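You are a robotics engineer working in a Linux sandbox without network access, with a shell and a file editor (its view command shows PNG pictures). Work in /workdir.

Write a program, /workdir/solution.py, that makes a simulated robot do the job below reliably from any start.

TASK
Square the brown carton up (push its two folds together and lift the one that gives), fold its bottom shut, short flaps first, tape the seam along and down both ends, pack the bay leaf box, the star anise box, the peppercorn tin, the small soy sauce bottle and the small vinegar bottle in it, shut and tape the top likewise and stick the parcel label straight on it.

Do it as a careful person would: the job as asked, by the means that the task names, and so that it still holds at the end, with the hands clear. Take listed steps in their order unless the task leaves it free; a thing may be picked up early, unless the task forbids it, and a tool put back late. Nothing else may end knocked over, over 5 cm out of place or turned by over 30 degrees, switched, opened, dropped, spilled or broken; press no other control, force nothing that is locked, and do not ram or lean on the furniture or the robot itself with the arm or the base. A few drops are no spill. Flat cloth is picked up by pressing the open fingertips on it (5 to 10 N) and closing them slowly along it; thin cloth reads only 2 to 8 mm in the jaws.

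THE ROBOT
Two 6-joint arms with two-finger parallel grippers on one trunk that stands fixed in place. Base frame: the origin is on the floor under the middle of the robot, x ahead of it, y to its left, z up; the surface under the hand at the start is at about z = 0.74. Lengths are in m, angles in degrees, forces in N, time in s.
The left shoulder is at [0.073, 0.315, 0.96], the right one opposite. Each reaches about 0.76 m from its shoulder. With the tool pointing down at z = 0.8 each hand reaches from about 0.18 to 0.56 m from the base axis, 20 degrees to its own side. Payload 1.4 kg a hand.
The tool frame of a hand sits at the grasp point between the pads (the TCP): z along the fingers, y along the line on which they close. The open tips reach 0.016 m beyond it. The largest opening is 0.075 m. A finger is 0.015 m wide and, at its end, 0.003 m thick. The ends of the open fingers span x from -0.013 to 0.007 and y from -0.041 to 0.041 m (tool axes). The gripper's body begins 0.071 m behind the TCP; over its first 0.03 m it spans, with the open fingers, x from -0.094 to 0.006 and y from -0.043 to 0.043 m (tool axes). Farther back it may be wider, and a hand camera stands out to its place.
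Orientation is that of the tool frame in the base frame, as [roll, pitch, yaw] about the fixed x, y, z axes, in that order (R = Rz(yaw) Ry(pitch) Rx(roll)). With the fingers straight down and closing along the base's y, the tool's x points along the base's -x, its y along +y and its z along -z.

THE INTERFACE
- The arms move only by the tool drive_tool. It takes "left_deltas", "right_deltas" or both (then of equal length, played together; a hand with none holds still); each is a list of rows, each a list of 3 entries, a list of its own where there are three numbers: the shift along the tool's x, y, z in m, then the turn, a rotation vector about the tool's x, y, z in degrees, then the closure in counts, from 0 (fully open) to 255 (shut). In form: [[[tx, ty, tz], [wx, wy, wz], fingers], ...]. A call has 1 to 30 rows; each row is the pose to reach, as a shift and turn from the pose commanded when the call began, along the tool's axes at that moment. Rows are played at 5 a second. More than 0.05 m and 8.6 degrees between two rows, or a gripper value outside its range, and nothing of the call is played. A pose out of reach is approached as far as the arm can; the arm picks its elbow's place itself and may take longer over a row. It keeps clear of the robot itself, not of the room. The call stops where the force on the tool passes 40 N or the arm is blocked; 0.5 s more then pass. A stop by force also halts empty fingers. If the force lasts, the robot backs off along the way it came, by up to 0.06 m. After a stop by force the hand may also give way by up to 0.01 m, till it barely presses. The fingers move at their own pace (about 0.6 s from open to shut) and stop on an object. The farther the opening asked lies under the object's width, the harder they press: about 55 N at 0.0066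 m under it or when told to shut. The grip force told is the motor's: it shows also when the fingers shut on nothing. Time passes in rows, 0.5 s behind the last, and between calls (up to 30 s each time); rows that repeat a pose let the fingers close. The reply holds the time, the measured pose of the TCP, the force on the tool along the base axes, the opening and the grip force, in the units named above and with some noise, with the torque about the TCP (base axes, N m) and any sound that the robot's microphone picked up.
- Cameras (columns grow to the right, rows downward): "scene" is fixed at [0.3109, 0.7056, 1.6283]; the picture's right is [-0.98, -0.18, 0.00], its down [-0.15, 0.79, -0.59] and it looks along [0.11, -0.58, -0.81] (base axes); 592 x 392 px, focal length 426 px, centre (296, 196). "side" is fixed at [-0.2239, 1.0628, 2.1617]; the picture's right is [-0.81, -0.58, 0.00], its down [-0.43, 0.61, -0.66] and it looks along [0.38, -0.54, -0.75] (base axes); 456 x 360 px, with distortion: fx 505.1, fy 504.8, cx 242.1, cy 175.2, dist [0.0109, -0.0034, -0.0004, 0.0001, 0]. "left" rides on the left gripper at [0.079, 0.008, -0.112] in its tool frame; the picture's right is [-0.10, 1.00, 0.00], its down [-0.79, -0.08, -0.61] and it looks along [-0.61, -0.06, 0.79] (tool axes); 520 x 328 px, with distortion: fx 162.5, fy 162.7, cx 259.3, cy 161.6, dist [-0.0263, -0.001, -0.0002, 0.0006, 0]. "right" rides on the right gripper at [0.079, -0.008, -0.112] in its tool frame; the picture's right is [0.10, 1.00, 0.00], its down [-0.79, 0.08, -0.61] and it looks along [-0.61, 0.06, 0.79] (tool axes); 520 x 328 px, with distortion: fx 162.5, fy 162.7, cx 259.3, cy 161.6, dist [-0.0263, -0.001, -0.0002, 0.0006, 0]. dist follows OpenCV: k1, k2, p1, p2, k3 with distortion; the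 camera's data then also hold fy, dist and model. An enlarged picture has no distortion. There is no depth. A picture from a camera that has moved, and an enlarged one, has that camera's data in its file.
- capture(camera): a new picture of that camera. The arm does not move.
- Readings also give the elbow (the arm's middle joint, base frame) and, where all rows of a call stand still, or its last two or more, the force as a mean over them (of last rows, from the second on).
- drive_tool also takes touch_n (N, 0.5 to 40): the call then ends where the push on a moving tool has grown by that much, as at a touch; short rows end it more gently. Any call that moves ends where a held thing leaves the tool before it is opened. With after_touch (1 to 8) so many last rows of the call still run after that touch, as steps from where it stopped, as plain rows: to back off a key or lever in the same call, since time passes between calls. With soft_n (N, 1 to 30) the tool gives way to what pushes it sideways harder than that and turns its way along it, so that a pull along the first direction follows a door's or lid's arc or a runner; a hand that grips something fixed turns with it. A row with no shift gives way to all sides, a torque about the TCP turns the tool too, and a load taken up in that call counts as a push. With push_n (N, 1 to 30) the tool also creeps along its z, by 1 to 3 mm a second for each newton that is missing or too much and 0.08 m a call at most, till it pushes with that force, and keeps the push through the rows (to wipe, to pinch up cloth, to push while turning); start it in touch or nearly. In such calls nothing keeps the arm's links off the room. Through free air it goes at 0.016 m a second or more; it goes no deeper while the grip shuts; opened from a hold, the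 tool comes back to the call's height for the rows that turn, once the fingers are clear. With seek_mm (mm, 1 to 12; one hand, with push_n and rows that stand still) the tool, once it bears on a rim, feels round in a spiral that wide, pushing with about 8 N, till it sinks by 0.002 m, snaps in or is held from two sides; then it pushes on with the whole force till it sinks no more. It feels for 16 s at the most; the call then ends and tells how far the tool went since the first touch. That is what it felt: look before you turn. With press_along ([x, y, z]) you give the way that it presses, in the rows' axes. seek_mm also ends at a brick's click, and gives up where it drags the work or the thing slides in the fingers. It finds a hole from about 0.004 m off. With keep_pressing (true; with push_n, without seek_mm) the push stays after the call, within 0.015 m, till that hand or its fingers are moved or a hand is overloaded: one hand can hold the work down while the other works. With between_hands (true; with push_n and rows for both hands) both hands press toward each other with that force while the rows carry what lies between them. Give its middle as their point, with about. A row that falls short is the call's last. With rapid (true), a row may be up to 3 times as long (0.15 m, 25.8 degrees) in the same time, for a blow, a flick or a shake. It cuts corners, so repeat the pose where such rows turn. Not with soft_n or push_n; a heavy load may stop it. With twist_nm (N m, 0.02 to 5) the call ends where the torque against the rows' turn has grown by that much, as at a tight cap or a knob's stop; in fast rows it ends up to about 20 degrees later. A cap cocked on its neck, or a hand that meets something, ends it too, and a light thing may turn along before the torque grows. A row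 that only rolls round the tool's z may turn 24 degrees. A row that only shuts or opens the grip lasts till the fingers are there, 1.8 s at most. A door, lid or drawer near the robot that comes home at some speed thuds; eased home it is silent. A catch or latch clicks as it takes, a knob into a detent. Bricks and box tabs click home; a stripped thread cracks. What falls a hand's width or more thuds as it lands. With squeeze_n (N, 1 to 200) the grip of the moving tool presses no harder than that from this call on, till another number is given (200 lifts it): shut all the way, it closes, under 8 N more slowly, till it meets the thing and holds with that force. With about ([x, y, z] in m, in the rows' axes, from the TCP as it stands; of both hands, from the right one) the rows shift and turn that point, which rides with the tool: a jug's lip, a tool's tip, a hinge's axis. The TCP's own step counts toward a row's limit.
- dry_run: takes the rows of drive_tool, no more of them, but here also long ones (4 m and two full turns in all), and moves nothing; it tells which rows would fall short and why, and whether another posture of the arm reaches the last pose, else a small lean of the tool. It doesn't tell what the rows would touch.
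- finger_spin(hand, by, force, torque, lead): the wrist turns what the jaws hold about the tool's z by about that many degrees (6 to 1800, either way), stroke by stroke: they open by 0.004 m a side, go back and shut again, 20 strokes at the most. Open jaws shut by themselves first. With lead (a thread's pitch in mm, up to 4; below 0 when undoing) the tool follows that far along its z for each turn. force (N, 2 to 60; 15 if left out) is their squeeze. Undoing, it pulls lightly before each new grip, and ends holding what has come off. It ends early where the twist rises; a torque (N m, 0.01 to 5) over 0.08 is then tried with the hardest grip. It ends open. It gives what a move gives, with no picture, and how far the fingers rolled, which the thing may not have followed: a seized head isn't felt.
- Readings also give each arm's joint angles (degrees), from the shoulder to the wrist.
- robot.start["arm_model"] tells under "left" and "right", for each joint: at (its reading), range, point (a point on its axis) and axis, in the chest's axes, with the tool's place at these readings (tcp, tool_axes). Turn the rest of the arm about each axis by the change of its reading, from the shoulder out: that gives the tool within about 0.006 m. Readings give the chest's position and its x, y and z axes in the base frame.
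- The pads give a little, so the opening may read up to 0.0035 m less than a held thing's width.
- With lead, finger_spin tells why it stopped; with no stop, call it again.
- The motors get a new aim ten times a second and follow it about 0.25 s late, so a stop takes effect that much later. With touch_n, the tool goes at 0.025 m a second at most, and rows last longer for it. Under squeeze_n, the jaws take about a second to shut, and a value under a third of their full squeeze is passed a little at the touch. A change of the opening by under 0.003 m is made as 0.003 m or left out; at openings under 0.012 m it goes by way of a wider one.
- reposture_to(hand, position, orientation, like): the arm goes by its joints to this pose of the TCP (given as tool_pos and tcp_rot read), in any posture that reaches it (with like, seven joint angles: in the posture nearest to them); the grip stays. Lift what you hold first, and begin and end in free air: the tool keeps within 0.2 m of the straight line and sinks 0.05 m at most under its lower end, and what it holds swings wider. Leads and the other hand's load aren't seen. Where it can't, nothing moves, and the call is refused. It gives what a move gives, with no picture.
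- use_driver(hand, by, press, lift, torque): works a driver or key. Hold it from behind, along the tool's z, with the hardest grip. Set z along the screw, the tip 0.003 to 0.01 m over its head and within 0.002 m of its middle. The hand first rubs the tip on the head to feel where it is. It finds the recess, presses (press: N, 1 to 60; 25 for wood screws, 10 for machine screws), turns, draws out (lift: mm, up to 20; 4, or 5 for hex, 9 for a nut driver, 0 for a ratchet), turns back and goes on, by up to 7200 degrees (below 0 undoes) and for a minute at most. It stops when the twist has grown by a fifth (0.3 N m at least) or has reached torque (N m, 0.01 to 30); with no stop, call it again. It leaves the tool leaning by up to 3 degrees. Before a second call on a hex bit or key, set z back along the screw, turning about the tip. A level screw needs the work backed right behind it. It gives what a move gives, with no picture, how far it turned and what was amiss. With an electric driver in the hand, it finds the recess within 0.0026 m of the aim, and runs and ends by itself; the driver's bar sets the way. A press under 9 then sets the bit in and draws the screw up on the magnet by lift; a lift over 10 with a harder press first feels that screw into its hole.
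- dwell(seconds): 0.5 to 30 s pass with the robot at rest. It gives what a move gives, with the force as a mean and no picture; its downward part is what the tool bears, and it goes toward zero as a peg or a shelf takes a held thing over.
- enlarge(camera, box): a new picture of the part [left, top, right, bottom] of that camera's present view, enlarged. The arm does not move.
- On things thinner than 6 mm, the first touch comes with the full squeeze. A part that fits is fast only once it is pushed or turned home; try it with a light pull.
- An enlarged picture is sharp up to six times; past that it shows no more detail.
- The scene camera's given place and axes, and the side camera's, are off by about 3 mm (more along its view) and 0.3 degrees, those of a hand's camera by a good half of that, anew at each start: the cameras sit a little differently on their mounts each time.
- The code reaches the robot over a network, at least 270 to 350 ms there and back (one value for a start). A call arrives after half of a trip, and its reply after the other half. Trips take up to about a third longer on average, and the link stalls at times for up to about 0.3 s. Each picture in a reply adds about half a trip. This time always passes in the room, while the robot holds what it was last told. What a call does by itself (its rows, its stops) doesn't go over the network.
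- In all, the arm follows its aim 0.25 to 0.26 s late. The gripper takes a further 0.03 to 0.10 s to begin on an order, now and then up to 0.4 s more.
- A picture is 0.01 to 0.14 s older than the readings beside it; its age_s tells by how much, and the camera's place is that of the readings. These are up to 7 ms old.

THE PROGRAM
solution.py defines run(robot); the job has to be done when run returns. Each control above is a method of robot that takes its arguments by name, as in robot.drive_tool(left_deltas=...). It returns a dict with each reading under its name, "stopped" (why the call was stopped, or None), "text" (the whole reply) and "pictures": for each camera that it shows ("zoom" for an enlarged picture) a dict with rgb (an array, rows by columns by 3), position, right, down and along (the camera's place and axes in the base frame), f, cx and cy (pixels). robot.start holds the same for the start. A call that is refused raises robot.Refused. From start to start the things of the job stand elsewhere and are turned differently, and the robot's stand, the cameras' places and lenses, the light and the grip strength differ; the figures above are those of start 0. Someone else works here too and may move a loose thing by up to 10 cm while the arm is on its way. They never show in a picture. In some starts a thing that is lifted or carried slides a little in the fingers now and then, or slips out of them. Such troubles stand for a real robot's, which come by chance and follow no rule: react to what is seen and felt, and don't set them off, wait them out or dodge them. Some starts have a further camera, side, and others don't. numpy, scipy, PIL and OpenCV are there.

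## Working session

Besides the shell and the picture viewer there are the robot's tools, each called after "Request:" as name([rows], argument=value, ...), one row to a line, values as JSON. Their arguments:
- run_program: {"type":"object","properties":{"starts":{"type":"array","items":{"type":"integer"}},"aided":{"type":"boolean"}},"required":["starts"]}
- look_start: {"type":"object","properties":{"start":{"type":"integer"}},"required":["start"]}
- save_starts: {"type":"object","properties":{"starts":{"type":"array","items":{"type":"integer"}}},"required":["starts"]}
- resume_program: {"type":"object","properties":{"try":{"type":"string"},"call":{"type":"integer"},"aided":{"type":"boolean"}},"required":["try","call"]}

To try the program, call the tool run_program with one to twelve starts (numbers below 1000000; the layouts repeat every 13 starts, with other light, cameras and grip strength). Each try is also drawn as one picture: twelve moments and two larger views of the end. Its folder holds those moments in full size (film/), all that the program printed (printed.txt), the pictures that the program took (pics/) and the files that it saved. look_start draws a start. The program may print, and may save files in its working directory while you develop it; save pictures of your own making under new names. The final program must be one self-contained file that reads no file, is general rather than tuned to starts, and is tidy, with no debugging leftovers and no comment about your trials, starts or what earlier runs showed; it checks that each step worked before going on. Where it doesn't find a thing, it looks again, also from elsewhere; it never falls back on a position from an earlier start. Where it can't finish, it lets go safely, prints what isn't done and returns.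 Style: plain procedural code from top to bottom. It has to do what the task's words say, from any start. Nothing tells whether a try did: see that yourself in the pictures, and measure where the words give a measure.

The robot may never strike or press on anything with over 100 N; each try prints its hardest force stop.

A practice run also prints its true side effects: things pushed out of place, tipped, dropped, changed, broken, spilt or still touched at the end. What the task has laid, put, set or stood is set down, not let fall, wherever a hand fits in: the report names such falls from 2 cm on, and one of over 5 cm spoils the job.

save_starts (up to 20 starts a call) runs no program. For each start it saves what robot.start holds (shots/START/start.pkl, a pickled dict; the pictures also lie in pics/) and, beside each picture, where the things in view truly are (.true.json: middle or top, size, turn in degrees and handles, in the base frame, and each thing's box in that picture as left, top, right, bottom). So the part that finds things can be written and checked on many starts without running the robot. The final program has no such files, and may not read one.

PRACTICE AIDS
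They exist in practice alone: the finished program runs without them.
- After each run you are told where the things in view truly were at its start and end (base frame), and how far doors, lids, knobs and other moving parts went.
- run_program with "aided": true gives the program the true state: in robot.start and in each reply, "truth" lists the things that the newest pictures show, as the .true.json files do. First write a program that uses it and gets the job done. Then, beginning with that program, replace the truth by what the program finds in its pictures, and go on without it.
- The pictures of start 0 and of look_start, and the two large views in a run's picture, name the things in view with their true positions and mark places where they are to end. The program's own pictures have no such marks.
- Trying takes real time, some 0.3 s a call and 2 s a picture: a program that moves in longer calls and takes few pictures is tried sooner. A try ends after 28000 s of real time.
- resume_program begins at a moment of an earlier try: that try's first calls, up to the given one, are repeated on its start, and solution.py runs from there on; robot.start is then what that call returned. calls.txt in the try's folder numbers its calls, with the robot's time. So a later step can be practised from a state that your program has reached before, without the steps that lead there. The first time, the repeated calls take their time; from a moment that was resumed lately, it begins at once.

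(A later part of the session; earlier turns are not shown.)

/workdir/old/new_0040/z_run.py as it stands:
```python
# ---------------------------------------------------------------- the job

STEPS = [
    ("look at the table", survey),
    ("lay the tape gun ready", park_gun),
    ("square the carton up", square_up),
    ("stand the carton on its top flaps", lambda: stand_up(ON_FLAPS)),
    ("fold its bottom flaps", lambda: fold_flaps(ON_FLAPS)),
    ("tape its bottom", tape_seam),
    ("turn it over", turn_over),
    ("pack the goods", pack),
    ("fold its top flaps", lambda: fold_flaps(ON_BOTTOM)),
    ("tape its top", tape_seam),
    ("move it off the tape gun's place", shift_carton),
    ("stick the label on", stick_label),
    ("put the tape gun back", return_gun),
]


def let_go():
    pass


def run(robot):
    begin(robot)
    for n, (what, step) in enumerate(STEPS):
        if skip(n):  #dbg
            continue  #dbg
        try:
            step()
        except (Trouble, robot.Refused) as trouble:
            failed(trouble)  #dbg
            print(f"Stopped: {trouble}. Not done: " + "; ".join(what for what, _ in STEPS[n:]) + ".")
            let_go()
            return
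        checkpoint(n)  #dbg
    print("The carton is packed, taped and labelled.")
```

```bash
cd /workdir; cat new/l_turn.py new/m_pack.py new/n_label.py
```

```text
# ---------------------------------------------------------------- turning the carton over

PIVOT, HEEL = np.array([0.0, 0.078, HALF[2] - 0.018]), np.array([0.0, 0.003 - HALF[1], -ON_FLAPS])
REACH = np.linalg.norm(PIVOT - HEEL)
ON_END = pose([0, 0, END - ON_FLAPS], rot(X, 90))
END_GRIPS = np.array([flap_grip(*option) for option in long_flap_grips(("far", "near"), range(-40, 41, 10), 0.02)])


def nips(hand):
    """Tool poses, in a level frame on the axis that the carton swings about, with a corner of the lower pad on a long wall and the other finger above it."""
    s, poses, corners = SIDE[hand], [], []
    for skew, tilt, roll in itertools.product((-45, -30, -15, 15, 30, 45), (50, 60, 70), (-105, -90, -75, 75, 90, 105)):
        R = leaning(90 + 90 * s + skew, tilt, roll)
        if WIDE * abs(R[2, 1]) > 0.056 and abs(R[0, 0]) > 0.24:
            corners.append(TIP + [-0.01 * s * np.sign(R[0, 0]), -WIDE / 2 * np.sign(R[2, 1]), 0])
            poses.append(tip_at(s * ON_SIDE * X, R, corners[-1]))
    return np.array(poses), np.array(corners)


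def swing(B, then):
    """The way of that level frame, for a carton that stands at B and is to lie on its end where it would stand at then."""
    first, heel = B @ pose(PIVOT), apply(then @ ON_END, HEEL) * (X + Y) + TABLE * UP
    arc = [pose(heel + REACH * (cos(a) * UP - sin(a) * then[:3, 1]), then[:3, :3]) for a in np.linspace(0, math.degrees(math.acos((PIVOT[1] + END - 0.004) / REACH)), 7)]
    top = moved(first, (TABLE + REACH + 0.012 - first[2, 3]) * UP)
    return [first] + line(first, top, 0.02) + line(top, moved(arc[0], 0.012 * UP), 0.03, 8.0) + arc[1:]


def upturned(B):
    return B @ pose(NONE, rot(X, 180))


def tumble(B, W, n):
    """Poses of the carton, just clear of the table, from lying on an end to standing at W."""
    corners = np.array(list(itertools.product([0], [-END, END], [-ON_BOTTOM, ON_FLAPS])))
    path = []
    for s in np.linspace(0, 1, n):
        R = rot(UP, s * wrap(yaw_of(W) - yaw_of(B))) @ B[:3, :3] @ rot(X, 90 * s)
        path.append(pose([*(B[:2, 3] + s * (W[:2, 3] - B[:2, 3])), TABLE + 0.015 - (corners @ R[2]).min()], R))
    return path


def end_grip(B, W, there):
    """The room, the hand, the number of its grip and the landing for standing the carton up from its end."""
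    flaws = 2 * np.abs(END_GRIPS[:, 1, 3]) - 0.2 * np.abs(END_GRIPS[:, 2, 2])
    return best_tipping(B, room_for(B, END_GRIPS, room("carton")), W, there, flaws, lambda T, k: np.array(tumble(B, T, 13)) @ END_GRIPS[k])


def nip_options(B):
    """For each hand the nips that it has room for on the carton standing at B: their poses, their corners and that room."""
    blocks, options = room("carton"), {}
    for hand in HANDS:
        poses, corners = nips(hand)
        score = np.min([ease(hand, B @ pose(PIVOT + shift) @ poses, blocks, (), WIDE) for shift in (0.035 * SIDE[hand] * X, NONE, 0.1 * UP)], 0)
        options[hand] = [v[score > min(0.5, score.max() - 0.1)] for v in (poses, corners, score)]
    return options


def nip_scores(options, way):
    blocks = room("carton")
    return {hand: np.min([first] + [ease(hand, T @ poses, blocks, (), WIDE) for T in way[::-3][:4] + [way[-1] @ pose(0.035 * SIDE[hand] * X)]], 0)
            for hand, (poses, _, first) in options.items()}


def carry(goal, way_of):
    """Nips the standing carton high up between two pads, takes it along way_of(where it stands, the place that goal chooses) and returns that place."""
    for _ in range(4):
        B = S["things"]["carton"]
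        options = nip_options(B)
        then = goal(B, options)
        grips = {hand: [v[score.argmax()] for v in options[hand][:2]] for hand, score in nip_scores(options, way_of(B, then)).items()}
        log("  nip room", [score.max().round(2) for score in nip_scores(options, way_of(B, then)).values()])  #dbg
        for hand, (T, _) in grips.items():
            travel(hand, B @ pose(PIVOT + 0.035 * SIDE[hand] * X + 0.01 * UP) @ T, room(), WIDE)
        if find_carton():
            break
    way = way_of(S["things"]["carton"], then)

    def nip(F, force, off=0.0):
        out = {hand: SIDE[hand] * F[:3, 0] for hand in HANDS}
        misses = servo({hand: effort(moved(F @ T, off * out[hand]), -force * out[hand], np.cross(F[:3, :3] @ T[:3, :3] @ corner, -force * out[hand]), out[hand] * (force > 0), corner)
                        for hand, (T, corner) in grips.items()}, 0.012)
        if max(np.abs(m).max() for m in misses.values()) > 0.012: log("  nip", mm(F[:3, 3]), force, *[mm(m @ F[:3, :3]) for m in misses.values()])  #dbg

    for force, off in ((0, 0.02), (0, 0.01), (0, 0.006), (3, 0), (8, 0)):
        nip(way[0], force, off)
    for F in way[1:]:
        nip(F, 8)
    for force, off in ((3, 0), (0, 0.01), (0, 0.035)):
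        nip(way[-1], force, off)
    return then


def end_place(B, options, W, there):
    """Where the carton that stands at B is best laid on its end."""
    def further(then):
        score, _, _, landing = end_grip(upturned(then @ ON_END), W, there)
        fuss = np.add(apart(B, then), apart(then, landing)) @ [0.25, 0.0008]
        return min(*[score.max() for score in nip_scores(options, swing(B, then)).values()], score, 0.75) - fuss

    needs, places = [(hand, inv(B) @ swing(B, B)[-1] @ options[hand][0], WIDE, None) for hand in HANDS], []
    for hand, score in zip(HANDS, there.max(0)):
        ends = backed(upturned(ON_END) @ END_GRIPS[score > min(0.7, score.max() - 0.05)][::3], 0.06)
        places.append(best_place([(hand, ends, 0.045, None)] + needs, ON_FLAPS, np.arange(30, 131, 10), further, 0.025))
    log("  end place", round(max(place[1] for place in places), 2))  #dbg
    return max(places, key=lambda place: place[1])[0]


def lay_on_end(W, there):
    """Lifts the carton so that it swings between the two pads, and lowers it onto its right end."""
    then = carry(lambda B, options: end_place(B, options, W, there), swing)
    S["things"]["carton"] = then
    expect(upturned(then @ ON_END), OPEN, SHUT)
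    find_carton()
    if stands():
        raise Trouble("the carton has not swung onto its end")


def stand_from_end(W, there):
    """Pinches a long flap of the carton that lies on its end, and stands it on its bottom."""
    score, hand, k, landing = end_grip(S["things"]["carton"], W, there)
    log("  end grip", hand, round(score, 2), mm(END_GRIPS[k, :3, 3]), END_GRIPS[k, :3, 2], mm(landing[:2, 3]), round(yaw_of(landing)))  #dbg
    rest(OTHER[hand])
    pinch({hand: END_GRIPS[k]}, 55)
    way = tumble(S["things"]["carton"], landing, 25)
    expect(landing, OPEN, SHUT)
    play({hand: [T @ END_GRIPS[k] for T in way]})
    go(hand, moved(landing @ END_GRIPS[k], -0.003 * UP), step=0.004)
    let_flaps_go([hand], 0.03)
    find_carton()
    log("  stood", truth_line("stood"))  #dbg
    if not stands():
        raise Trouble("the carton has fallen back")


def turn_over():
    W, there = landings(ON_BOTTOM, END_GRIPS)
    if S["upper"] == SHUT:
        lay_on_end(W, there)
    if not stands():
        stand_from_end(W, there)
    slide_to(packing_place())
    let_flaps_go(HANDS, 0.03)


# ---------------------------------------------------------------- packing

PAD, FLOOR = np.array([-0.004, 0.0, 0.006]), CARD - HALF[2]
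HOLDS = {"bay leaf box": (0.022, 0.048, 14), "star anise box": (0.029, 0.045, 14), "peppercorn tin": (0.044, 0.05, 20),
         "small soy sauce bottle": (0.078, 0.025, 25), "small vinegar bottle": (0.078, 0.025, 25)}


def good_grip(name, lean, along=0.0, tilt=0.0):
    """The tool's pose in the frame of one of the goods, closing across it and leaning toward its -y."""
    return tip_at([0, along, HOLDS[name][0] - GOODS[name]["size"][2] / 2], rot(Y, tilt) @ leaning(-90, lean), PAD)


def slots():
    """For each of the goods its pose in the carton as it is let go, and the grip that gets it there.

    All keep out of the left end, which the short flap there swings through."""
    def by_reach(*names):
        return sorted(names, key=lambda name: np.linalg.norm((S["things"][name][:3, 3] - ARM["left"]["point"][0])[:2]) if name in S["things"] else 0)

    (lower, upper), (near, far), places = by_reach(*list(GOODS)[:2]), by_reach(*list(GOODS)[3:]), {}
    for name, x, y, z, tilt, lean in (("peppercorn tin", -0.04, -0.072, 0, 17, 43), (near, 0.025, 0.016, -CARD, -4, -7), (lower, 0.031, None, 0, -14, 40),
                                      (far, -0.03, 0.008, -CARD, 6, -4), (upper, 0.029, None, GOODS[lower]["size"][2], -12, 40)):
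        size = GOODS[name]["size"]
        middle = y or max(-0.067, size[1] / 2 + 0.009 - HALF[1])
        P = pose([x, middle, FLOOR + z + size[0] / 2 * sin(abs(tilt))], rot(Y, tilt)) @ pose(size[2] / 2 * UP)
        places[name] = P, good_grip(name, lean, 0 if y else -0.067 - middle)
    return places


def entry(P, grip):
    """Poses of the tool from over the flaps down to a slot; a steep hand leans more while it is high up, where the wrist would be at its end."""
    T, rise = P @ grip, ON_FLAPS + 0.025 - P[2, 3] + np.linalg.norm(grip[:3, 3]) / 2 + 0.02
    more = max(0, 24 + math.degrees(math.asin(grip[1, 2])))
    return [tip_at(apply(T, PAD) + height * UP, rot(X, -more * ramp(height, 0.07, rise)) @ T[:3, :3], PAD) for height in (rise, 0.75 * rise, 0.5 * rise, 0.25 * rise, 0.012, 0.003, 0)]


def good_balls(name):
    x, y, z = GOODS[name]["size"] / 2
    return np.array([[0, b * (y - x), c * max(z - x, 0), 1.15 * x] for b in (-1, 1) for c in (-1, 1)])


def ways_to_take(name, grips):
    """The frames that one of the goods can be given where it stands, each with each of the grips, and the room that the hand has for them."""
    T = S["things"][name]
    frames = np.repeat(T @ pose(NONE, rot(UP, np.arange(0.0, 360, 10 if GOODS[name]["round"] else 180))), len(grips), 0)
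    grips = np.tile(grips, (len(frames) // len(grips), 1, 1))
    blocks = room(name)
    score = np.min([ease("left", moved(frames @ grips, above * UP), blocks, (), HOLDS[name][1] + 0.02) for above in (0, 0.04, 0.09)], 0)
    return frames, grips, np.minimum(score, 20 * (0.38 - np.abs((frames @ grips)[:, 2, 1])))


def any_grips(name):
    grips = np.array([good_grip(name, lean, along, tilt) for lean in range(-10, 56, 5) for along in ([0] if GOODS[name]["round"] else (-0.012, 0, 0.012)) for tilt in (0, -14, 14)])
    return grips, 1.2 * np.abs(grips[:, 2, 1])


def take_good(name, grips, flaws):
    """Grips one of the goods with the best of some grips and lifts it."""
    (_, wide, squeeze), higher = HOLDS[name], 0.0
    for _ in range(6):
        frames, options, score = ways_to_take(name, grips)
        k = (np.minimum(score, 0.75) + 0.1 * score - np.resize(flaws, len(score))).argmax()
        log("  take", name, "score", score[k].round(2), "tool", (frames[k] @ options[k])[:3, 2])  #dbg
        if score[k] < -0.3:
            raise Trouble(f"the {name} is out of reach")
        spin = inv(S["things"][name]) @ frames[k]
        travel("left", moved(frames[k] @ options[k], 0.085 * UP), room(), WIDE)
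        if not look_again(name, ["left"]):
            continue
        P = S["things"][name] = S["things"][name] @ spin
        T = P @ pose(higher * UP) @ options[k]
        S["opening"]["left"] = min(wide + 0.024, WIDE)
        go("left", moved(T, 0.035 * UP), step=0.015)
        settle("left", moved(T, 0.035 * UP))
        go("left", moved(told("left"), -0.035 * UP), step=0.01)
        settle("left", T, 3)
        jaws("left", 0.0, squeeze_n=squeeze)
        log("  took", width("left"), mm(tip_of("left") - apply(T, TIP)))  #dbg
        if -0.005 < width("left") - wide < (0.0035 if "bottle" in name else 0.008):
            hold("left", name, options[k], good_balls(name))
            return go("left", moved(T, 0.01 * UP), moved(T, 0.1 * UP), step=0.02)
        higher += 0.004 * np.sign(width("left") - wide)
        jaws("left", min(wide + 0.024, WIDE))
        go("left", moved(T, 0.09 * UP), step=0.02)
        S["things"][name] = P @ inv(spin)
    raise Trouble(f"the {name} could not be gripped")


def put_good(way):
    """Takes what the left hand holds down a way of tool poses, lets it go and comes back."""
    name = S["held"]["left"]["name"]
    for T in way[:1] + way[:-1]:
        miss = servo({"left": effort(T)}, 0.015)["left"]
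        if np.abs(miss).max() > 0.005: log("  down", mm(T[2, 3] - way[-1][2, 3]), mm(miss), width("left"))  #dbg
    miss = servo({"left": effort(way[-1], -1.5 * UP, free=UP)})["left"]
    log("  put", mm(miss), width("left"))  #dbg
    if miss[2] > 0.016:
        raise Trouble(f"the {name} does not go down to its place")
    jaws("left", width("left") + 0.01)
    empty("left")
    for T in way[-3::-1]:
        servo({"left": effort(T)}, 0.02)


def stand_good(P):
    """Stands what the left hand holds at P, on the table or the tray."""
    name, grip = S["held"]["left"]["name"], S["held"]["left"]["grip"]
    way = [moved(P @ grip, height * UP) for height in (0.09, 0.04, 0.012, 0.003, 0)]
    travel("left", way[0], room())
    put_good(way)
    S["things"][name] = pose(P[:3, 3]) if GOODS[name]["round"] and P[2, 2] > 0.9 else P


def staging_place(name, grips):
    """A free place on the table where one of the goods can be both put down and taken with these grips."""
    size, blocks = GOODS[name]["size"], room() + [block(S["things"]["tray"], [-0.095, -0.155, -0.012], [0.095, 0.155, 0.02])]
    P = flat_poses(lattice((S["edges"][0] + 0.06, -0.1), (0.58, 0.68), 0.025, np.arange(0, 360, 15)), TABLE + size[2] / 2)
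    score = (gaps(P[:, :3, 3], blocks[1:]) - size[1] / 2) / 0.04
    for grip, above in itertools.product(grips, (0, 0.1)):
        P, score = P[score > 0.3], score[score > 0.3]
        score = np.minimum(score, ease("left", moved(P @ grip, above * UP), blocks[:-1], (), WIDE))
    return P[score.argmax()]


def pack_good(name, P, grip):
    if ways_to_take(name, grip[None])[2].max() < 0.45:
        take_good(name, *any_grips(name))
        stand_good(staging_place(name, [S["held"]["left"]["grip"], grip]))
        log("  staging", mm(S["things"][name][:2, 3]))  #dbg
    take_good(name, grip[None], [0])
    for _ in range(4):
        travel("left", S["things"]["carton"] @ entry(P, grip)[0], room())
        if find_carton(["left"]):
            break
    put_good([S["things"]["carton"] @ T for T in entry(P, grip)])
    shot(name, "left"); log("  in", name, mm(apply(inv(true_carton()), D["recent"][name]["centre"] + D["shift"]) - P[:3, 3]) if name in D["recent"] else "", truth_line())  #dbg


def next_good(places):
    """Of the goods still to be packed, the one that is freest to take; the upper box waits for the lower."""
    lowest_box = min(GOODS, key=lambda name: places[name][0][2, 3] if name in places and not GOODS[name]["round"] else 9)
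    ready = [name for name in places if GOODS[name]["round"] or name == lowest_box]
    scores = [max(min(ways_to_take(name, places[name][1][None])[2].max(), 0.7), min(ways_to_take(name, any_grips(name)[0])[2].max(), 0.7) - 0.25) for name in ready]
    return ready[np.argmax(scores)]


def pack():
    rest("right")
    places = S["slots"]
    while any(name in S["things"] for name in GOODS):
        name = next_good({name: place for name, place in places.items() if name in S["things"]})
        pack_good(name, *places[name])
    rest("left")


def packing_place():
    """Where the open carton can be packed without being in the way of the goods, and both its short flaps can be gripped."""
    places, blocks = S.setdefault("slots", slots()), room("carton", *GOODS)
    takes = [frames @ grips for name in places if name in S["things"] for frames, grips, _ in [ways_to_take(name, np.array([good_grip(name, lean) for lean in (10, 25, 40)]))]]

    def further(B):
        return min([ease("left", T, blocks + [block(B, [-ON_SIDE, -END, -0.1], [ON_SIDE, END, ON_FLAPS])], (), WIDE, spare=0.03).max() for T in takes] + [between_arms(B)])

    needs = [("left", entry(P, grip)[k], HOLDS[name][1] + 0.01, None) for name, (P, grip) in places.items() for k in (-1, 2, 0)]
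    return best_place(needs + SLIDING_NEEDS, ON_BOTTOM, np.arange(10, 81, 10), further)[0]
# ---------------------------------------------------------------- the label

LABEL_BALLS = np.array([[x, y, -0.02 - y / 3, 0.02] for x in (-0.025, 0.025) for y in (-0.03, 0, 0.03)])
DABS = np.array([tip_at(NONE, leaning(way, tilt, roll)) for way in (0, 90, 180, 270) for tilt in (10, 20, 30) for roll in ((90, -90) if way % 180 else (0, 180))])


def label_spot(turn):
    """The label's place in the carton's frame: in the middle of the near flap, along the seam."""
    return placed(-0.038, 0, TOP, turn)


def label_grip(skew, flip, tilt):
    """The tool's pose, in the label's frame, for pinching its free end."""
    return tip_at([0.025 * sin(skew), -0.045 - 0.004 * sin(skew) ** 2, 0], leaning(90 + skew, 90 - tilt, 90 * flip))


def label_options():
    """Ways to pinch the label on its feeder and to lay it, as (skew, flip, tilt, turn), with the room for each pinch."""
    options = np.array(list(itertools.product(range(-90, 91, 15), (1, -1), (8, 16, 24, 32, 40), (0, 180))))
    T = S["things"]["label"] @ np.array([label_grip(*option[:3]) for option in options])
    return options, np.min([ease("right", one, room("label"), (), 0.03) for one in (T, backed(T, 0.05), moved(T, 0.06 * UP))], 0)


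def laying(option, height=0.0):
    return moved(label_spot(option[3]) @ label_grip(*option[:2], 26), (height + 0.004) * UP)


def drawn_out(T, out, up):
    return moved(T, up * UP - out * unit(T[:3, 2] * (X + Y)))


def laying_ways(options):
    """The tool's poses, in the carton's frame, for laying the label, for coming to it and for leaving it."""
    return [np.array([drawn_out(laying(option), out, up) for option in options]) for out, up in ((0, 0), (0, 0.07), (0.04, 0.04))]


def label_flaws(options):
    return np.abs(options[:, 0]) / 500 + np.maximum(options[:, 2] - 20, 0) / 100


def sliding(B, then):
    return [B @ pose(PIVOT)] + line(B @ pose(PIVOT), then @ pose(PIVOT), 0.02, 5.0)


def labelling_place(B, nip_choice):
    """A place off the gun's home where the right hand can lay the label on the carton."""
    options, score = label_options()
    score = np.minimum(score, 0.7) - label_flaws(options)
    options = np.unique(options[score > score.max() - 0.1] * [1, 1, 0, 1], axis=0)
    ways = laying_ways(options)
    needs = [("right", T, 0.012, None) for T in ways]
    needs += [(hand, pose(PIVOT + 0.035 * SIDE[hand] * X) @ nip_choice[hand][0], WIDE, None) for hand in HANDS]

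    def further(then):
        laid = np.min([ease("right", then @ T, room("carton"), (), 0.012) for T in ways], 0).max()
        return min(*[score.max() for score in nip_scores(nip_choice, sliding(B, then)).values()], laid, 0.75) - np.dot(apart(B, then), [0.25, 0.0008])

    return best_place(needs, ON_BOTTOM, np.arange(0, 141, 10), further, 0.025, avoid=[block(S["gun's home"], [-0.19, -0.08, -0.03], [0.16, 0.07, 0.1])])[0]


def shift_carton():
    then = S["things"]["carton"] = carry(labelling_place, sliding)
    rest(*HANDS)
    find_carton()
    log("  shifted", truth_line("shifted"))  #dbg
    distance, angle = apart(S["things"]["carton"], then)
    if distance > 0.03 or angle > 15:
        raise Trouble("the carton has not come along")


def label_on(T, least=0.25):
    """The label's pose if the half away from its free end lies flat near the pose T, else None."""
    found, score = find(glance(T[:3, 3], 0.12), HALF_LABEL_PROBES, T[2, 3], T[:2, 3] - 0.04, T[:2, 3] + 0.04, yaw_of(T) + np.arange(-24, 25, 6), 0.008)
    log("  label on", mm((inv(T) @ found)[:2, 3]), round(yaw_of(inv(T) @ found), 1), round(score, 2), true_miss("label", found))  #dbg
    return found if score > least else None


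def take_label():
    """Pinches the label's free end and peels it off the feeder; returns how it is pinched."""
    S["things"].setdefault("label", S["things"]["feeder"])
    for _ in range(5):
        options, score = label_options()
        for T in laying_ways(options):
            score = np.minimum(score, ease("right", S["things"]["carton"] @ T, room("carton"), (), 0.012))
        k = (np.minimum(score, 0.7) - label_flaws(options)).argmax()
        grip = label_grip(*options[k, :3])
        log("  label grip", options[k], score[k].round(2))  #dbg
        travel("right", backed(S["things"]["label"] @ grip, 0.055), room(), 0.03)
        stayed = look_again("label", ["right"])
        L = S["things"]["feeder"] = S["things"]["label"]
        if not stayed:
            continue
        go("right", backed(L @ grip, 0.035), step=0.012)
        settle("right", backed(L @ grip, 0.035), 3)
        go("right", told("right") @ pose([0, 0, 0.035]), step=0.01)
        settle("right", L @ grip, 3)
        jaws("right", 0.0, squeeze_n=40)
        go("right", *[moved(told("right"), up * UP - back * L[:3, 1]) for up, back in ((0.02, 0.008), (0.09, 0.02))], step=0.008)
        S["load"]["right"] = carried(inv(grip), LABEL_BALLS)
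        travel("right", S["things"]["carton"] @ laying(options[k], 0.085), room("label"))
        if label_on(L, 0.45) is None:
            S["things"].pop("label")
            return options[k]
        S["load"]["right"] = None
    raise Trouble("the label could not be taken")


def lay_label(option):
    """Lowers the label on its spot, shifts it there until it lies straight, and draws the fingers from under it."""
    if not find_carton():
        travel("right", S["things"]["carton"] @ laying(option, 0.085), room())
    B = held = S["things"]["carton"]
    spot = S["label spot"] = label_spot(option[3])
    for height in (0.085, 0.06, 0.04, 0.025, 0.012, 0.004, 0.0):
        servo({"right": effort(B @ laying(option, height))})
    for _ in range(4):
        lies = label_on(B @ spot)
        if lies is None:
            raise Trouble("the label is not on the carton")
        distance, angle = apart(lies, B @ spot)
        if distance < 0.006 and angle < 3.5:
            break
        held = B @ spot @ inv(lies) @ held
        for height in (0.015, 0.015, 0.004, 0.0):
            servo({"right": effort(held @ laying(option, height))})
    jaws("right", 0.012)
    S["load"]["right"] = None
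    go("right", drawn_out(told("right"), 0.028, 0), drawn_out(told("right"), 0.04, 0.04), step=0.006)


def press_label():
    """Presses the label on with the fingertips, from its middle outward; rubbing would drag the carton."""
    L = S["things"]["carton"] @ S["label spot"]
    corners = [L @ pose([x, y, z]) @ DABS for x in (-0.026, 0.026) for y in (-0.05, 0.05) for z in (0, 0.05)]
    score = np.array([np.min([ease(hand, T, room("carton")) for T in corners], 0) for hand in HANDS])
    h, k = np.unravel_index(score.argmax(), score.shape)
    hand, dab = HANDS[h], DABS[k]
    log("  dab", hand, k, score[h, k].round(2))  #dbg
    rest(OTHER[hand])
    travel(hand, L @ pose(0.045 * UP) @ dab, room(), 0.0)
    for x in (0, 0.026, -0.026):
        for y in (0, 0.016, 0.033, 0.049, -0.016, -0.033, -0.049):
            over, down = L @ pose([x, y, 0.01]) @ dab, L @ pose([x, y, 0]) @ dab
            servo({hand: effort(over)}, 0.02)
            play({hand: [moved(T, S["trim"][hand]) for T in [down] + [pushing(hand, down, -7 * UP)] * 3 + [over]]})
    go(hand, moved(told(hand), 0.04 * UP))
    rest(hand)
    find_carton()
    lies = label_on(S["things"]["carton"] @ S["label spot"])
    shot("labelled", "scene", radius=0.14)  #dbg
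    if lies is None or apart(lies, S["things"]["carton"] @ S["label spot"])[1] > 8:
        raise Trouble("the label does not lie straight on the carton")
```

```bash
cd /workdir; cat tmp/t10.py; echo ------; cat tmp/t9.py; echo -----; cat tmp/nl.py; echo -----; cat tmp/mksv.py; ls tmp/sv runs; nproc; cat tmp/ed.py
```

```text
exec(open('nl.py').read())
names=sys.argv[1].split(','); verbose=len(sys.argv)>2
log=lambda *a:None
TN={"gun": "red tape gun", "label": "parcel label", "carton": "brown carton"}
for f in sorted(glob.glob('sv/*.pkl')):
    r=pickle.load(open(f,'rb'))
    S.clear(); S.update(things=dict(r['things']),dropped=set(),edges=r['edges'],upper=None,lower=None); P=r['pictures']
    for name in names:
        t=r['truth'].get(TN.get(name,name))
        if not t: continue
        T=placed(*(np.array(t['centre'][:2])+r['shift'][:2]),r['things'][name][2,3],t['yaw']); probes=GUN_PROBES if name=='gun' else GOODS[name]['probes']
        m=np.array([colour_match(p,probes,T[None])[0] for p in P]); k=np.argsort(-m*[fineness(p,T[:3,3]) for p in P])
        print(f[3:-4],name[:10],'found miss',mm(r['things'][name][:2,3]-T[:2,3]),m[k[:5]].round(2))
        if verbose:
            for i in k[:2]: print('     ',P[i]['n'],P[i]['camera'],parts(P[i],probes,T))
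------
exec(open('nl.py').read())
for run,ck,sets in (('102_start41',4,[(410,411,412),(419,420,421)]),('102_start47',4,[(301,302,303)])):
    resume(run,ck); print(S['wood'])
    for ns in sets:
        P=offpics(run,ns); T,clear=search('gun',P,S['things']['gun'][:3,3])
        for p in P: print(p['n'],p['camera'],colour_match(p,GUN_PROBES,T[None]).round(2),parts(p,GUN_PROBES,T))
        print(S['wood'])
-----
import glob,pickle,json,sys,time,os
for f in sorted(glob.glob('/workdir/new/[a-y]_*.py')): exec(compile(open(f).read(),f,'exec'))
np.set_printoptions(precision=3,suppress=True,linewidth=220)
log=print
st=pickle.load(open('/workdir/shots/0/start.pkl','rb')); load_arms(st)
def layout(n):
    D={}
    for f in glob.glob(f'/workdir/shots/{n}/pics/*.true.json'):
        for t in json.load(open(f))['things']: D[t['name']]=t
    if 'brown carton' not in D:
        t=D['brown carton inside']; D['brown carton']=dict(centre=list(np.round(np.array(t['top'])+rot(UP,t['yaw']+90)@[0.044,0,-0.076],3)),yaw=t['yaw'])
    return D
def rawpic(path):
    c=json.load(open(path.replace('.png','.json'))); c={k:(np.array(v) if isinstance(v,list) else v) for k,v in c.items()}
    c['rgb']=cv2.imread(path)[...,::-1].copy(); return c
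LAY=pickle.load(open('/workdir/tmp/L.pkl','rb'))
def lay_things(n):
    D=LAY[n]; t=D['brown carton']; C=placed(*t['centre'][:2],TABLE,t['yaw']+90); TH={'carton':C}
    g=D.get('red tape gun'); TH['gun']=placed(*g['centre'][:2],GUN_LYING,g['yaw']) if g else C@placed(0,-0.345,0.029,0)
    l=D['parcel label']; TH['label']=placed(*l['centre'][:2],0.815,l['yaw'])
    TH['board']=pickle.load(open('/workdir/tmp/boards.pkl','rb'))[n]
    for k,gd in GOODS.items():
        if k in D: TH[k]=placed(*D[k]['centre'][:2],0.744+gd['size'][2]/2,D[k]['yaw'])
    return TH
def lay_blocks(TH,but=()):
    bl=[block(pose(),[0.2,-1,0.6],[1.2,1,TABLE]),block(TH['label'],[-0.06,-0.03,-0.075],[0.06,0.087,0.0]),block(TH['label'],[-0.038,-0.057,-0.002],[0.038,0,0.0]),block(TH['board'],[-0.16,-0.21,-0.05],[0.16,0.21,0.003])]
    bl[-1]=block(TH['board'],[-0.212,0,-0.1],[0.212,0.305,0.003])
    if 'gun' not in but: bl+=gun_blocks(TH['gun'])
    return bl+[block(TH[k],-g['size']/2,g['size']/2) for k,g in GOODS.items() if k in TH and k not in but]
def mm(v): return np.round(np.asarray(v)*1000).astype(int)
def resume(run,n):
    state,arm,read,d=pickle.load(open(glob.glob(f'/workdir/runs/{run}*/ck{n}.pkl')[0],'rb')); S.update(state); ARM.update(arm); READ.update(read)
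def why(hand,T,blocks,balls=(),opening=0.0,load=None):
    q,r,links=postures(ARM[hand],T[None]); own=hand_balls(opening)
    if load is not None: own=np.vstack([own,load])
    P=np.vstack([apply(T,own[:,:3]),links[0]]); R=np.r_[own[:,3],LINK_RADII]; out=[]
    for i,b in enumerate(list(blocks)+TRUNK):
        g=gaps(P,[b])-R; out.append((g.min(),f'block{i}',g.argmin()))
    for i,b in enumerate(balls):
        g=np.linalg.norm(P-b[:3],axis=1)-R-b[3]; out.append((g.min(),f'ball{i}',g.argmin()))
    return f"q={q[0].round()} room={r[0]:.0f} "+' '.join(f"{n}:{g*1000:.0f}@{('link%d'%(k-len(own))) if k>=len(own) else mm(own[k,:3])}" for g,n,k in sorted(out)[:3])
def offpics(run, ns):
    """pictures of a run rebuilt from pics/ (call resume first); hands without a picture in the set count as absent"""
    d=glob.glob(f'/workdir/runs/{run}*')[0]; raws=[]; reads={}
    for n in ns:
        for f in glob.glob(f'{d}/pics/{n:03d}_*.png'):
            c=rawpic(f); cam=f.split('_')[-1][:-4]
            if cam=='zoom': cam=min(S['whole'],key=lambda k:np.linalg.norm(S['whole'][k]['given'][:3,3]-c['position']))
            if cam in HANDS:
                s=SIDE[cam]; M=pose([0.079,0.008*s,-0.112],Rot.from_matrix(np.column_stack([[-0.10*s,1,0],[-0.79,-0.08*s,-0.61],[-0.61,-0.06*s,0.79]])).as_matrix())
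                reads[cam]=pose(c['position'],Rot.from_matrix(np.column_stack([c['right'],c['down'],c['along']])).as_matrix())@inv(M)
            raws.append((cam,c,n))
    balls=[np.zeros((0,4))]
    for hand,R in reads.items():
        T=truly(hand,R); q,_,links=postures(ARM[hand],T[None]); points=forward(ARM[hand],q[0])[1]
        balls+=[carried(T,hand_balls(0.06)),np.column_stack([links[0],LINK_RADII]),beads(points[0],points[1],0.06),beads(points[1],points[2],0.045)]
    return [dict(develop(cam,c,reads.get(cam),np.vstack(balls)),n=n) for cam,c,n in raws]
def true_miss(*a): return ''
def parts(picture, probes, T):
    places=apply(T,probes[:,:3]); uv,dist=project(picture,places); facing=((probes[:,3:6]@T[:3,:3].T)*(picture['T'][:3,3]-places)).sum(-1)/dist
    w=probes[:,6]*np.maximum(facing-0.1,0); seen=sample(picture['sight'],uv,cv2.INTER_NEAREST)>dist+0.01; h=hue_at(picture,uv,probes[:,7]); out=[]
    for c in np.unique(probes[:,7]):
        k=probes[:,7]==c; out.append(f"{COLOURS[int(c)]} w={w[k].sum()/w.sum():.2f} seen={(w*seen)[k].sum()/(w[k].sum()+1e-9):.2f} hue={(w*seen*h)[k].sum()/((w*seen)[k].sum()+1e-9):.2f}")
    return ' | '.join(out)
-----
exec(open('nl.py').read())
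for d in sorted(glob.glob('/workdir/runs/09[0-9]*')+glob.glob('/workdir/runs/1[0-9][0-9]*')):
    run=d.split('/')[-1]
    if not os.path.exists(d+'/ck0.pkl') or os.path.exists(f'sv/{run}.pkl'): continue
    state,arm,read,dd=pickle.load(open(d+'/ck0.pkl','rb')); S.clear(); S.update(state); ARM.update(arm); READ.update(read)
    if not dd['truth'] or 'board' not in S['things']: continue
    fs=sorted(os.path.basename(f) for f in glob.glob(d+'/pics/*.png')); fs=[f for f in fs if not f.startswith('000')]
    if not any('zoom' in f for f in fs): continue
    ns=[int(f[:3]) for f in fs]; k=next(i for i,f in enumerate(fs) if 'zoom' in f); nz=3*len(S['whole'])
    P=[]
    for i in range(0,k,2): P+=offpics(run,ns[i:i+2])
    P+=offpics(run,ns[k:k+nz+2])
    pickle.dump(dict(pictures=P,truth=dd['truth'],shift=dd['shift'],things=S['things'],edges=S['edges']),open(f'sv/{run}.pkl','wb')); print(run,len(P),len(dd['truth']),list(S['whole']))
runs:
002_start0
003_start0
004_start0
005_start0
006_start0
007_start0
008_start0
009_start0
010_start0
011_start0
012_start0
013_start0
014_start0
015_start0
016_start0
017_start0
018_start0
019_start0
020_start0
021_start0
022_start0
023_start0
024_start0
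025_start0
026_start0
027_start0
028_start0
029_start0
030_start13
030_start26
031_start0
032_start13
033_start13
034_start13
035_start13
036_start13
037_start13
038_start13
039_start13
040_start13
041_start13
042_start13
043_start13
044_start13
045_start13
046_start13
047_start13
048_start13
049_start13
050_start13
051_start13
052_start13
053_start13
054_start13
055_start13
056_start13
057_start13
058_start13
059_start13
060_start13
061_start13
062_start13
063_start13
064_start13
064_start16
064_start3
066_start0
067_start0
067_start1
067_start8
068_start0
069_start0
070_start0
071_start0
072_start0
073_start0
074_start0
075_start0
076_start0
077_start0
078_start0
079_start0
080_start0
081_start0
082_start0
083_start0
084_start0
085_start0
086_start0
087_start0
088_start0
089_start0
090_start1
091_start1
092_start2
092_start4
092_start5
093_start110
093_start2
093_start215
093_start320
093_start425
093_start530
094_start0
095_start0
096_start1
097_start1
098_start41
098_start42
098_start43
098_start44
098_start45
098_start46
099_start0
100_start0
101_start0
102_start41
102_start42
102_start43
102_start44
102_start45
102_start46
102_start47
102_start48

tmp/sv:
102_start41.pkl
102_start42.pkl
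102_start43.pkl
102_start44.pkl
102_start45.pkl
102_start46.pkl
102_start47.pkl
102_start48.pkl
2
def sub(f, a, b, n=1):
    f = '/workdir/' + (f if '/' in f else 'new/' + f); s = open(f).read()
    assert s.count(a) >= 1 and (n == 0 or s.count(a) == n), (f, s.count(a), a[:70])
    open(f, 'w').write(s.replace(a, b))
def between(f, a, b, new):
    f = '/workdir/' + (f if '/' in f else 'new/' + f); s = open(f).read()
    i = s.index(a); j = len(s) if b is None else s.index(b, i + 1)
    open(f, 'w').write(s[:i] + new + s[j:])
```

```bash
cd /workdir; cat dev/dev.py; cat sum.sh; cat mk.py
```

```text
# ---------------------------------------------------------------- development only
import resource, pickle, copy, os, sys, time, traceback
np.set_printoptions(precision=3, suppress=True, linewidth=220)
LOG = open("log.txt", "w"); SHOTS = []; D = dict(truth={}, fresh={}, shift=np.zeros(3), n=0, kept=[])
def mm(v): return np.round(np.asarray(v) * 1000).astype(int) if np.ndim(v) else round(v * 1000)
def log(*a):
    print(" ".join(" ".join(str(x) for x in a).split()).replace("[ ", "["), file=LOG, flush=True)
def said(): return " ".join(l for l in S["reply"]["text"].split("\n") if not l.startswith(("left", "right", "chest", "time")))
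def after_call(paths):
    s = re.sub(r"stops so far: \d+(, the hardest at \d+ N)? ?", "", said())
    if s and s not in ("heard: rip",) and "roll_to" not in [f.name for f in traceback.extract_stack()]: log("   said", S["reply"]["time_s"], s[:200])
    if "out of reach" in S["reply"]["text"]:
        log("   REACH", [l[:420] for l in S["reply"]["text"].split("\n") if "reach" in l], [(inverse(READ[h], S["sent"][h]).round(), inverse(READ[h], read_pose(h)).round()) for h in paths])
    D["rips"] = D.get("rips", 0) + s.count("rip")
def note(reply):
    D["fresh"] = {t["name"]: t for t in reply.get("truth") or []}; D["truth"].update(D["fresh"]); D["recent"] = {**D.get("recent", {}), **D["fresh"]}
def after_look(reply, picture): note(reply)
def aided(): return bool(D["truth"])
TRUE_NAMES = {"gun": "red tape gun", "label": "parcel label", "carton": "brown carton"}
def true_miss(name, T):
    t = D["truth"].get(TRUE_NAMES.get(name, name))
    if not t: return ""
    e = T[:2, 3] - t["centre"][:2]
    if name == "carton" and not S["upper"]: D["shift"] = np.r_[e, 0]
    return f"miss {mm(e)} {wrap(yaw_of(T) - t['yaw'] - 90 * (name == 'carton')):.0f}"
def keep(tag, im):
    im = cv2.resize(np.ascontiguousarray(im[..., ::-1]), (520, 344), interpolation=cv2.INTER_AREA)
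    cv2.putText(im, tag, (4, 16), cv2.FONT_HERSHEY_SIMPLEX, 0.55, (0, 255, 255), 2); SHOTS.append(im)
    k = (len(SHOTS) - 1) // 9 * 9; ims = SHOTS[k:k + 9]; n = 3 if len(ims) > 4 else 2
    ims = ims + [np.zeros_like(im)] * (-len(ims) % n)
    cv2.imwrite(f"m{k//9}.jpg", np.vstack([np.hstack(ims[i:i + n]) for i in range(0, len(ims), n)]), [1, 88])
def shot(tag, camera=None, place=None, radius=0.2):
    camera = camera or list(S["whole"])[-1]
    camera = camera if camera in HANDS or camera in S["whole"] else "scene"
    place = S["things"]["carton"][:3, 3] + 0.03 * UP if place is None else place
    picture = look(camera, place, radius); keep(tag, picture["rgb"]); return picture
def peek(camera="scene"): note(S["robot"].capture(camera=camera))
def true_carton():
    """The carton's pose from the truth, shifted into the program's own frame; its way up is what the program believes."""
    B, f = S["things"]["carton"], D["recent"]
    t = f.get("brown carton inside")
    if abs(B[2, 2]) > 0.9 and not t and "brown carton" in f:
        t = f["brown carton"]; yaw, mine = t["yaw"] + 90, yaw_of(B)
        xy = min((np.array(t["centre"][:2]) + s * 0.0768 * rot(UP, yaw)[:2, 0] for s in (1, -1)), key=lambda p: np.linalg.norm(p - B[:2, 3]))
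    elif abs(B[2, 2]) > 0.9 and t:
        xy, yaw = np.array(t["top"][:2]), t["yaw"] + 90; mine = yaw_of(B)
    elif abs(B[2, 1]) > 0.9 and "brown carton" in f:
        t = f["brown carton"]; yaw, mine = t["yaw"], yaw_of(B)
        xy = min((np.array(t["centre"][:2]) + s * 0.0768 * rot(UP, yaw)[:2, 0] for s in (1, -1)), key=lambda p: np.linalg.norm(p - B[:2, 3]))
    elif abs(B[2, 0]) > 0.9 and "brown carton" in f:
        t = f["brown carton"]; xy, yaw = np.array(t["centre"][:2]), t["yaw"] + 90; mine = math.degrees(math.atan2(-B[1, 2], -B[0, 2]))
    else: return None
    return pose([*(xy + D["shift"][:2]), B[2, 3]], rot(UP, wrap(yaw - mine, 180)) @ B[:3, :3])
def truth_line(tag=None, camera=None):
    if tag and not aided(): shot(tag, camera)
    if not (aided() and (CHATTY or tag)): return ""
    D["recent"] = {}
    shot(tag, camera) if tag else peek()
    f = D["recent"]; t = f.get("brown carton inside") or f.get("brown carton"); s = ""
    if t: s = f"c={mm(np.array((t.get('top') or t['centre'])) + D['shift'])} y={t['yaw'] + 90:.0f} t={f.get('brown carton', {}).get('tilt', '')} "
    for n in ("left", "right", "back"):
        if f"brown carton {n} wall" in f: s += f"{n[0]}w={f[f'brown carton {n} wall']['now']:.0f} "; break
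    for end in ("bottom", "top"):
        s += end[0].upper() + ":" + ",".join(f"{n[0]}{f[k]['now']:.0f}" for n in ("left", "right", "front", "back") for k in [f"brown carton {n} {end} flap"] if k in f) + " "
    return s
def record(tag, pictures):
    D["n"] += 1
    pickle.dump(dict(tag=tag, pictures=[{k: v for k, v in p.items() if k != "colours"} for p in pictures], truth=D["recent"], shift=D["shift"], true=true_carton() if aided() and S["upper"] else None, all=D["truth"],
                     S={k: S.get(k) for k in ("things", "upper", "lower", "edges", "wood")}), open(f"rec{D['n']:02d}.pkl", "wb"))
def skip(n):
    if n == 0 and RESUME:
        robot = S["robot"]; state, arm, read, d = pickle.load(open(f"/workdir/runs/{RESUME[0]}/ck{RESUME[1]}.pkl", "rb"))
        S.update(state, robot=robot); ARM.update(arm); READ.update(read); D.update(d, n=0)
    if n == 0 and not RESUME: note(S["robot"].start)
    return bool(RESUME) and n <= RESUME[1] or n > LAST
def checkpoint(n):
    wait(0.5); log(f"CHECK {n} {STEPS[n][0]} t={S['reply']['time_s']} cpu={time.process_time():.0f} {time.strftime('%H:%M')} {resource.getrusage(0).ru_maxrss >> 10}MB")
    pickle.dump(({k: v for k, v in S.items() if k not in ("robot", "last seen in")}, ARM, READ, D), open(f"ck{n}.pkl", "wb"))
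def failed(trouble, tries):
    log("FAILED", trouble, traceback.format_exc().split("\n")[-12:-2:2])
    log("  last:", [l[:260] for l in S["reply"]["text"].split("\n") if "reach" in l or "stop" in l or "joint" in l])
    if "carton" in S["things"]:
        for camera in S["whole"]: shot("failed", camera, radius=0.3)
    return tries >= GIVE_UP
GIVE_UP = 1
_load_arms = load_arms
def load_arms(start):
    if RESUME:
        state, arm, read, d = pickle.load(open(f"/workdir/runs/{RESUME[0]}/ck{RESUME[1]}.pkl", "rb")); ARM.update(arm); READ.update(read)
    else: _load_arms(start)
def true_roller():
    if not (aided() and CHATTY): return ""
    D["recent"] = {}; peek(list(S["whole"])[-1]); t = D["recent"].get("red tape gun"); B = true_carton()
    if not t or B is None: return ""
    G = here("right") @ inv(WORKING); c = np.array(t["centre"]); d = np.array(t["handles"][0]) - c
    R = Rot.align_vectors([unit(d), G[:3, 2]], [unit([-0.094, -0.017, 0]), [0, 0, 1]], [100, 1])[0].as_matrix()
    return f"true {mm(apply(inv(B), c + D['shift'] + R @ ROLLER))} box {mm(apply(inv(S['things']['carton']), B[:3, 3])[:2])}"

def carton_seen(pictures, B, fits):
    before = S["things"]["carton"]; T = true_carton() if aided() else None; best = max(fits, key=lambda f: f[2])
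    miss = "" if T is None else f"miss {mm(B[:2, 3] - T[:2, 3])} {rotvec(B[:3, :3] @ T[:3, :3].T)[2]:.0f}"
    log("  carton", mm(B[:2, 3]), "moved", mm(B[:2, 3] - before[:2, 3]), round(apart(before, B)[1]), f"sh={best[1]:.0f}" * bool(abs(best[1]) > 2), *D.pop("fits"), miss, "" if best[2] > 0.13 else "UNCLEAR", "" if best is fits[0] else "OTHER WAY")
    if best[2] < 0.17 or best is not fits[0] or T is not None and apart(B, T)[0] > 0.008: record(traceback.extract_stack()[-3].name, pictures)
_glance = glance
def glance(*a, **k):
    D["recent"] = {}
    return _glance(*a, **k)
#!/bin/bash
# sum.sh runno : what stands out in each start's log
for d in $(ls -d /workdir/runs/$1* | sort -V); do echo "== $(basename $d) $(grep CHECK $d/log.txt | tail -1)"
awk '/^CHECK/{n=$2+1} /FAILED|said|travel|REACH|UNCLEAR|OTHER WAY|fell short/{print n": "$0}' $d/log.txt | cut -c1-${2:-200} | head -${3:-14}; grep -v "is packed\|Could not" $d/printed.txt | tail -3 | cut -c1-60; done; date +%T
#!/usr/bin/env python3
"""mk.py [-r try ckpt] [-l last] [-q] [extra files]  |  mk.py final"""
import sys,glob,re,py_compile
a=sys.argv[1:]; resume=None; last=99; chatty=True; extra=[]
final=a==['final']
while a and not final:
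    x=a.pop(0)
    if x=='-r': resume=(glob.glob('/workdir/runs/'+a.pop(0)+'*')[0].split('/')[-1],int(a.pop(0)))
    elif x=='-l': last=int(a.pop(0))
    elif x=='-q': chatty=False
    else: extra.append(x)
src=''.join(open(f).read() for f in sorted(glob.glob('/workdir/new/[a-y]_*.py'))); run=open('/workdir/new/z_run.py').read()
if final: out=''.join(l for l in (src+run).splitlines(True) if '#dbg' not in l)
else: out=src+f'RESUME={resume!r}; LAST={last}; CHATTY={chatty}\n'+open('/workdir/dev/dev.py').read()+run+''.join(open(f).read() for f in extra)
open('/workdir/solution.py','w').write(out); py_compile.compile('/workdir/solution.py',doraise=True)
if resume:
    t=re.search(rf'CHECK {resume[1]} .* t=([\d.]+)',open(f'/workdir/runs/{resume[0]}/log.txt').read()).group(1)
    print(resume[0],[l.strip() for l in open(f'/workdir/runs/{resume[0]}/calls.txt') if abs(float(l.split()[1])-float(t))<0.11])
```

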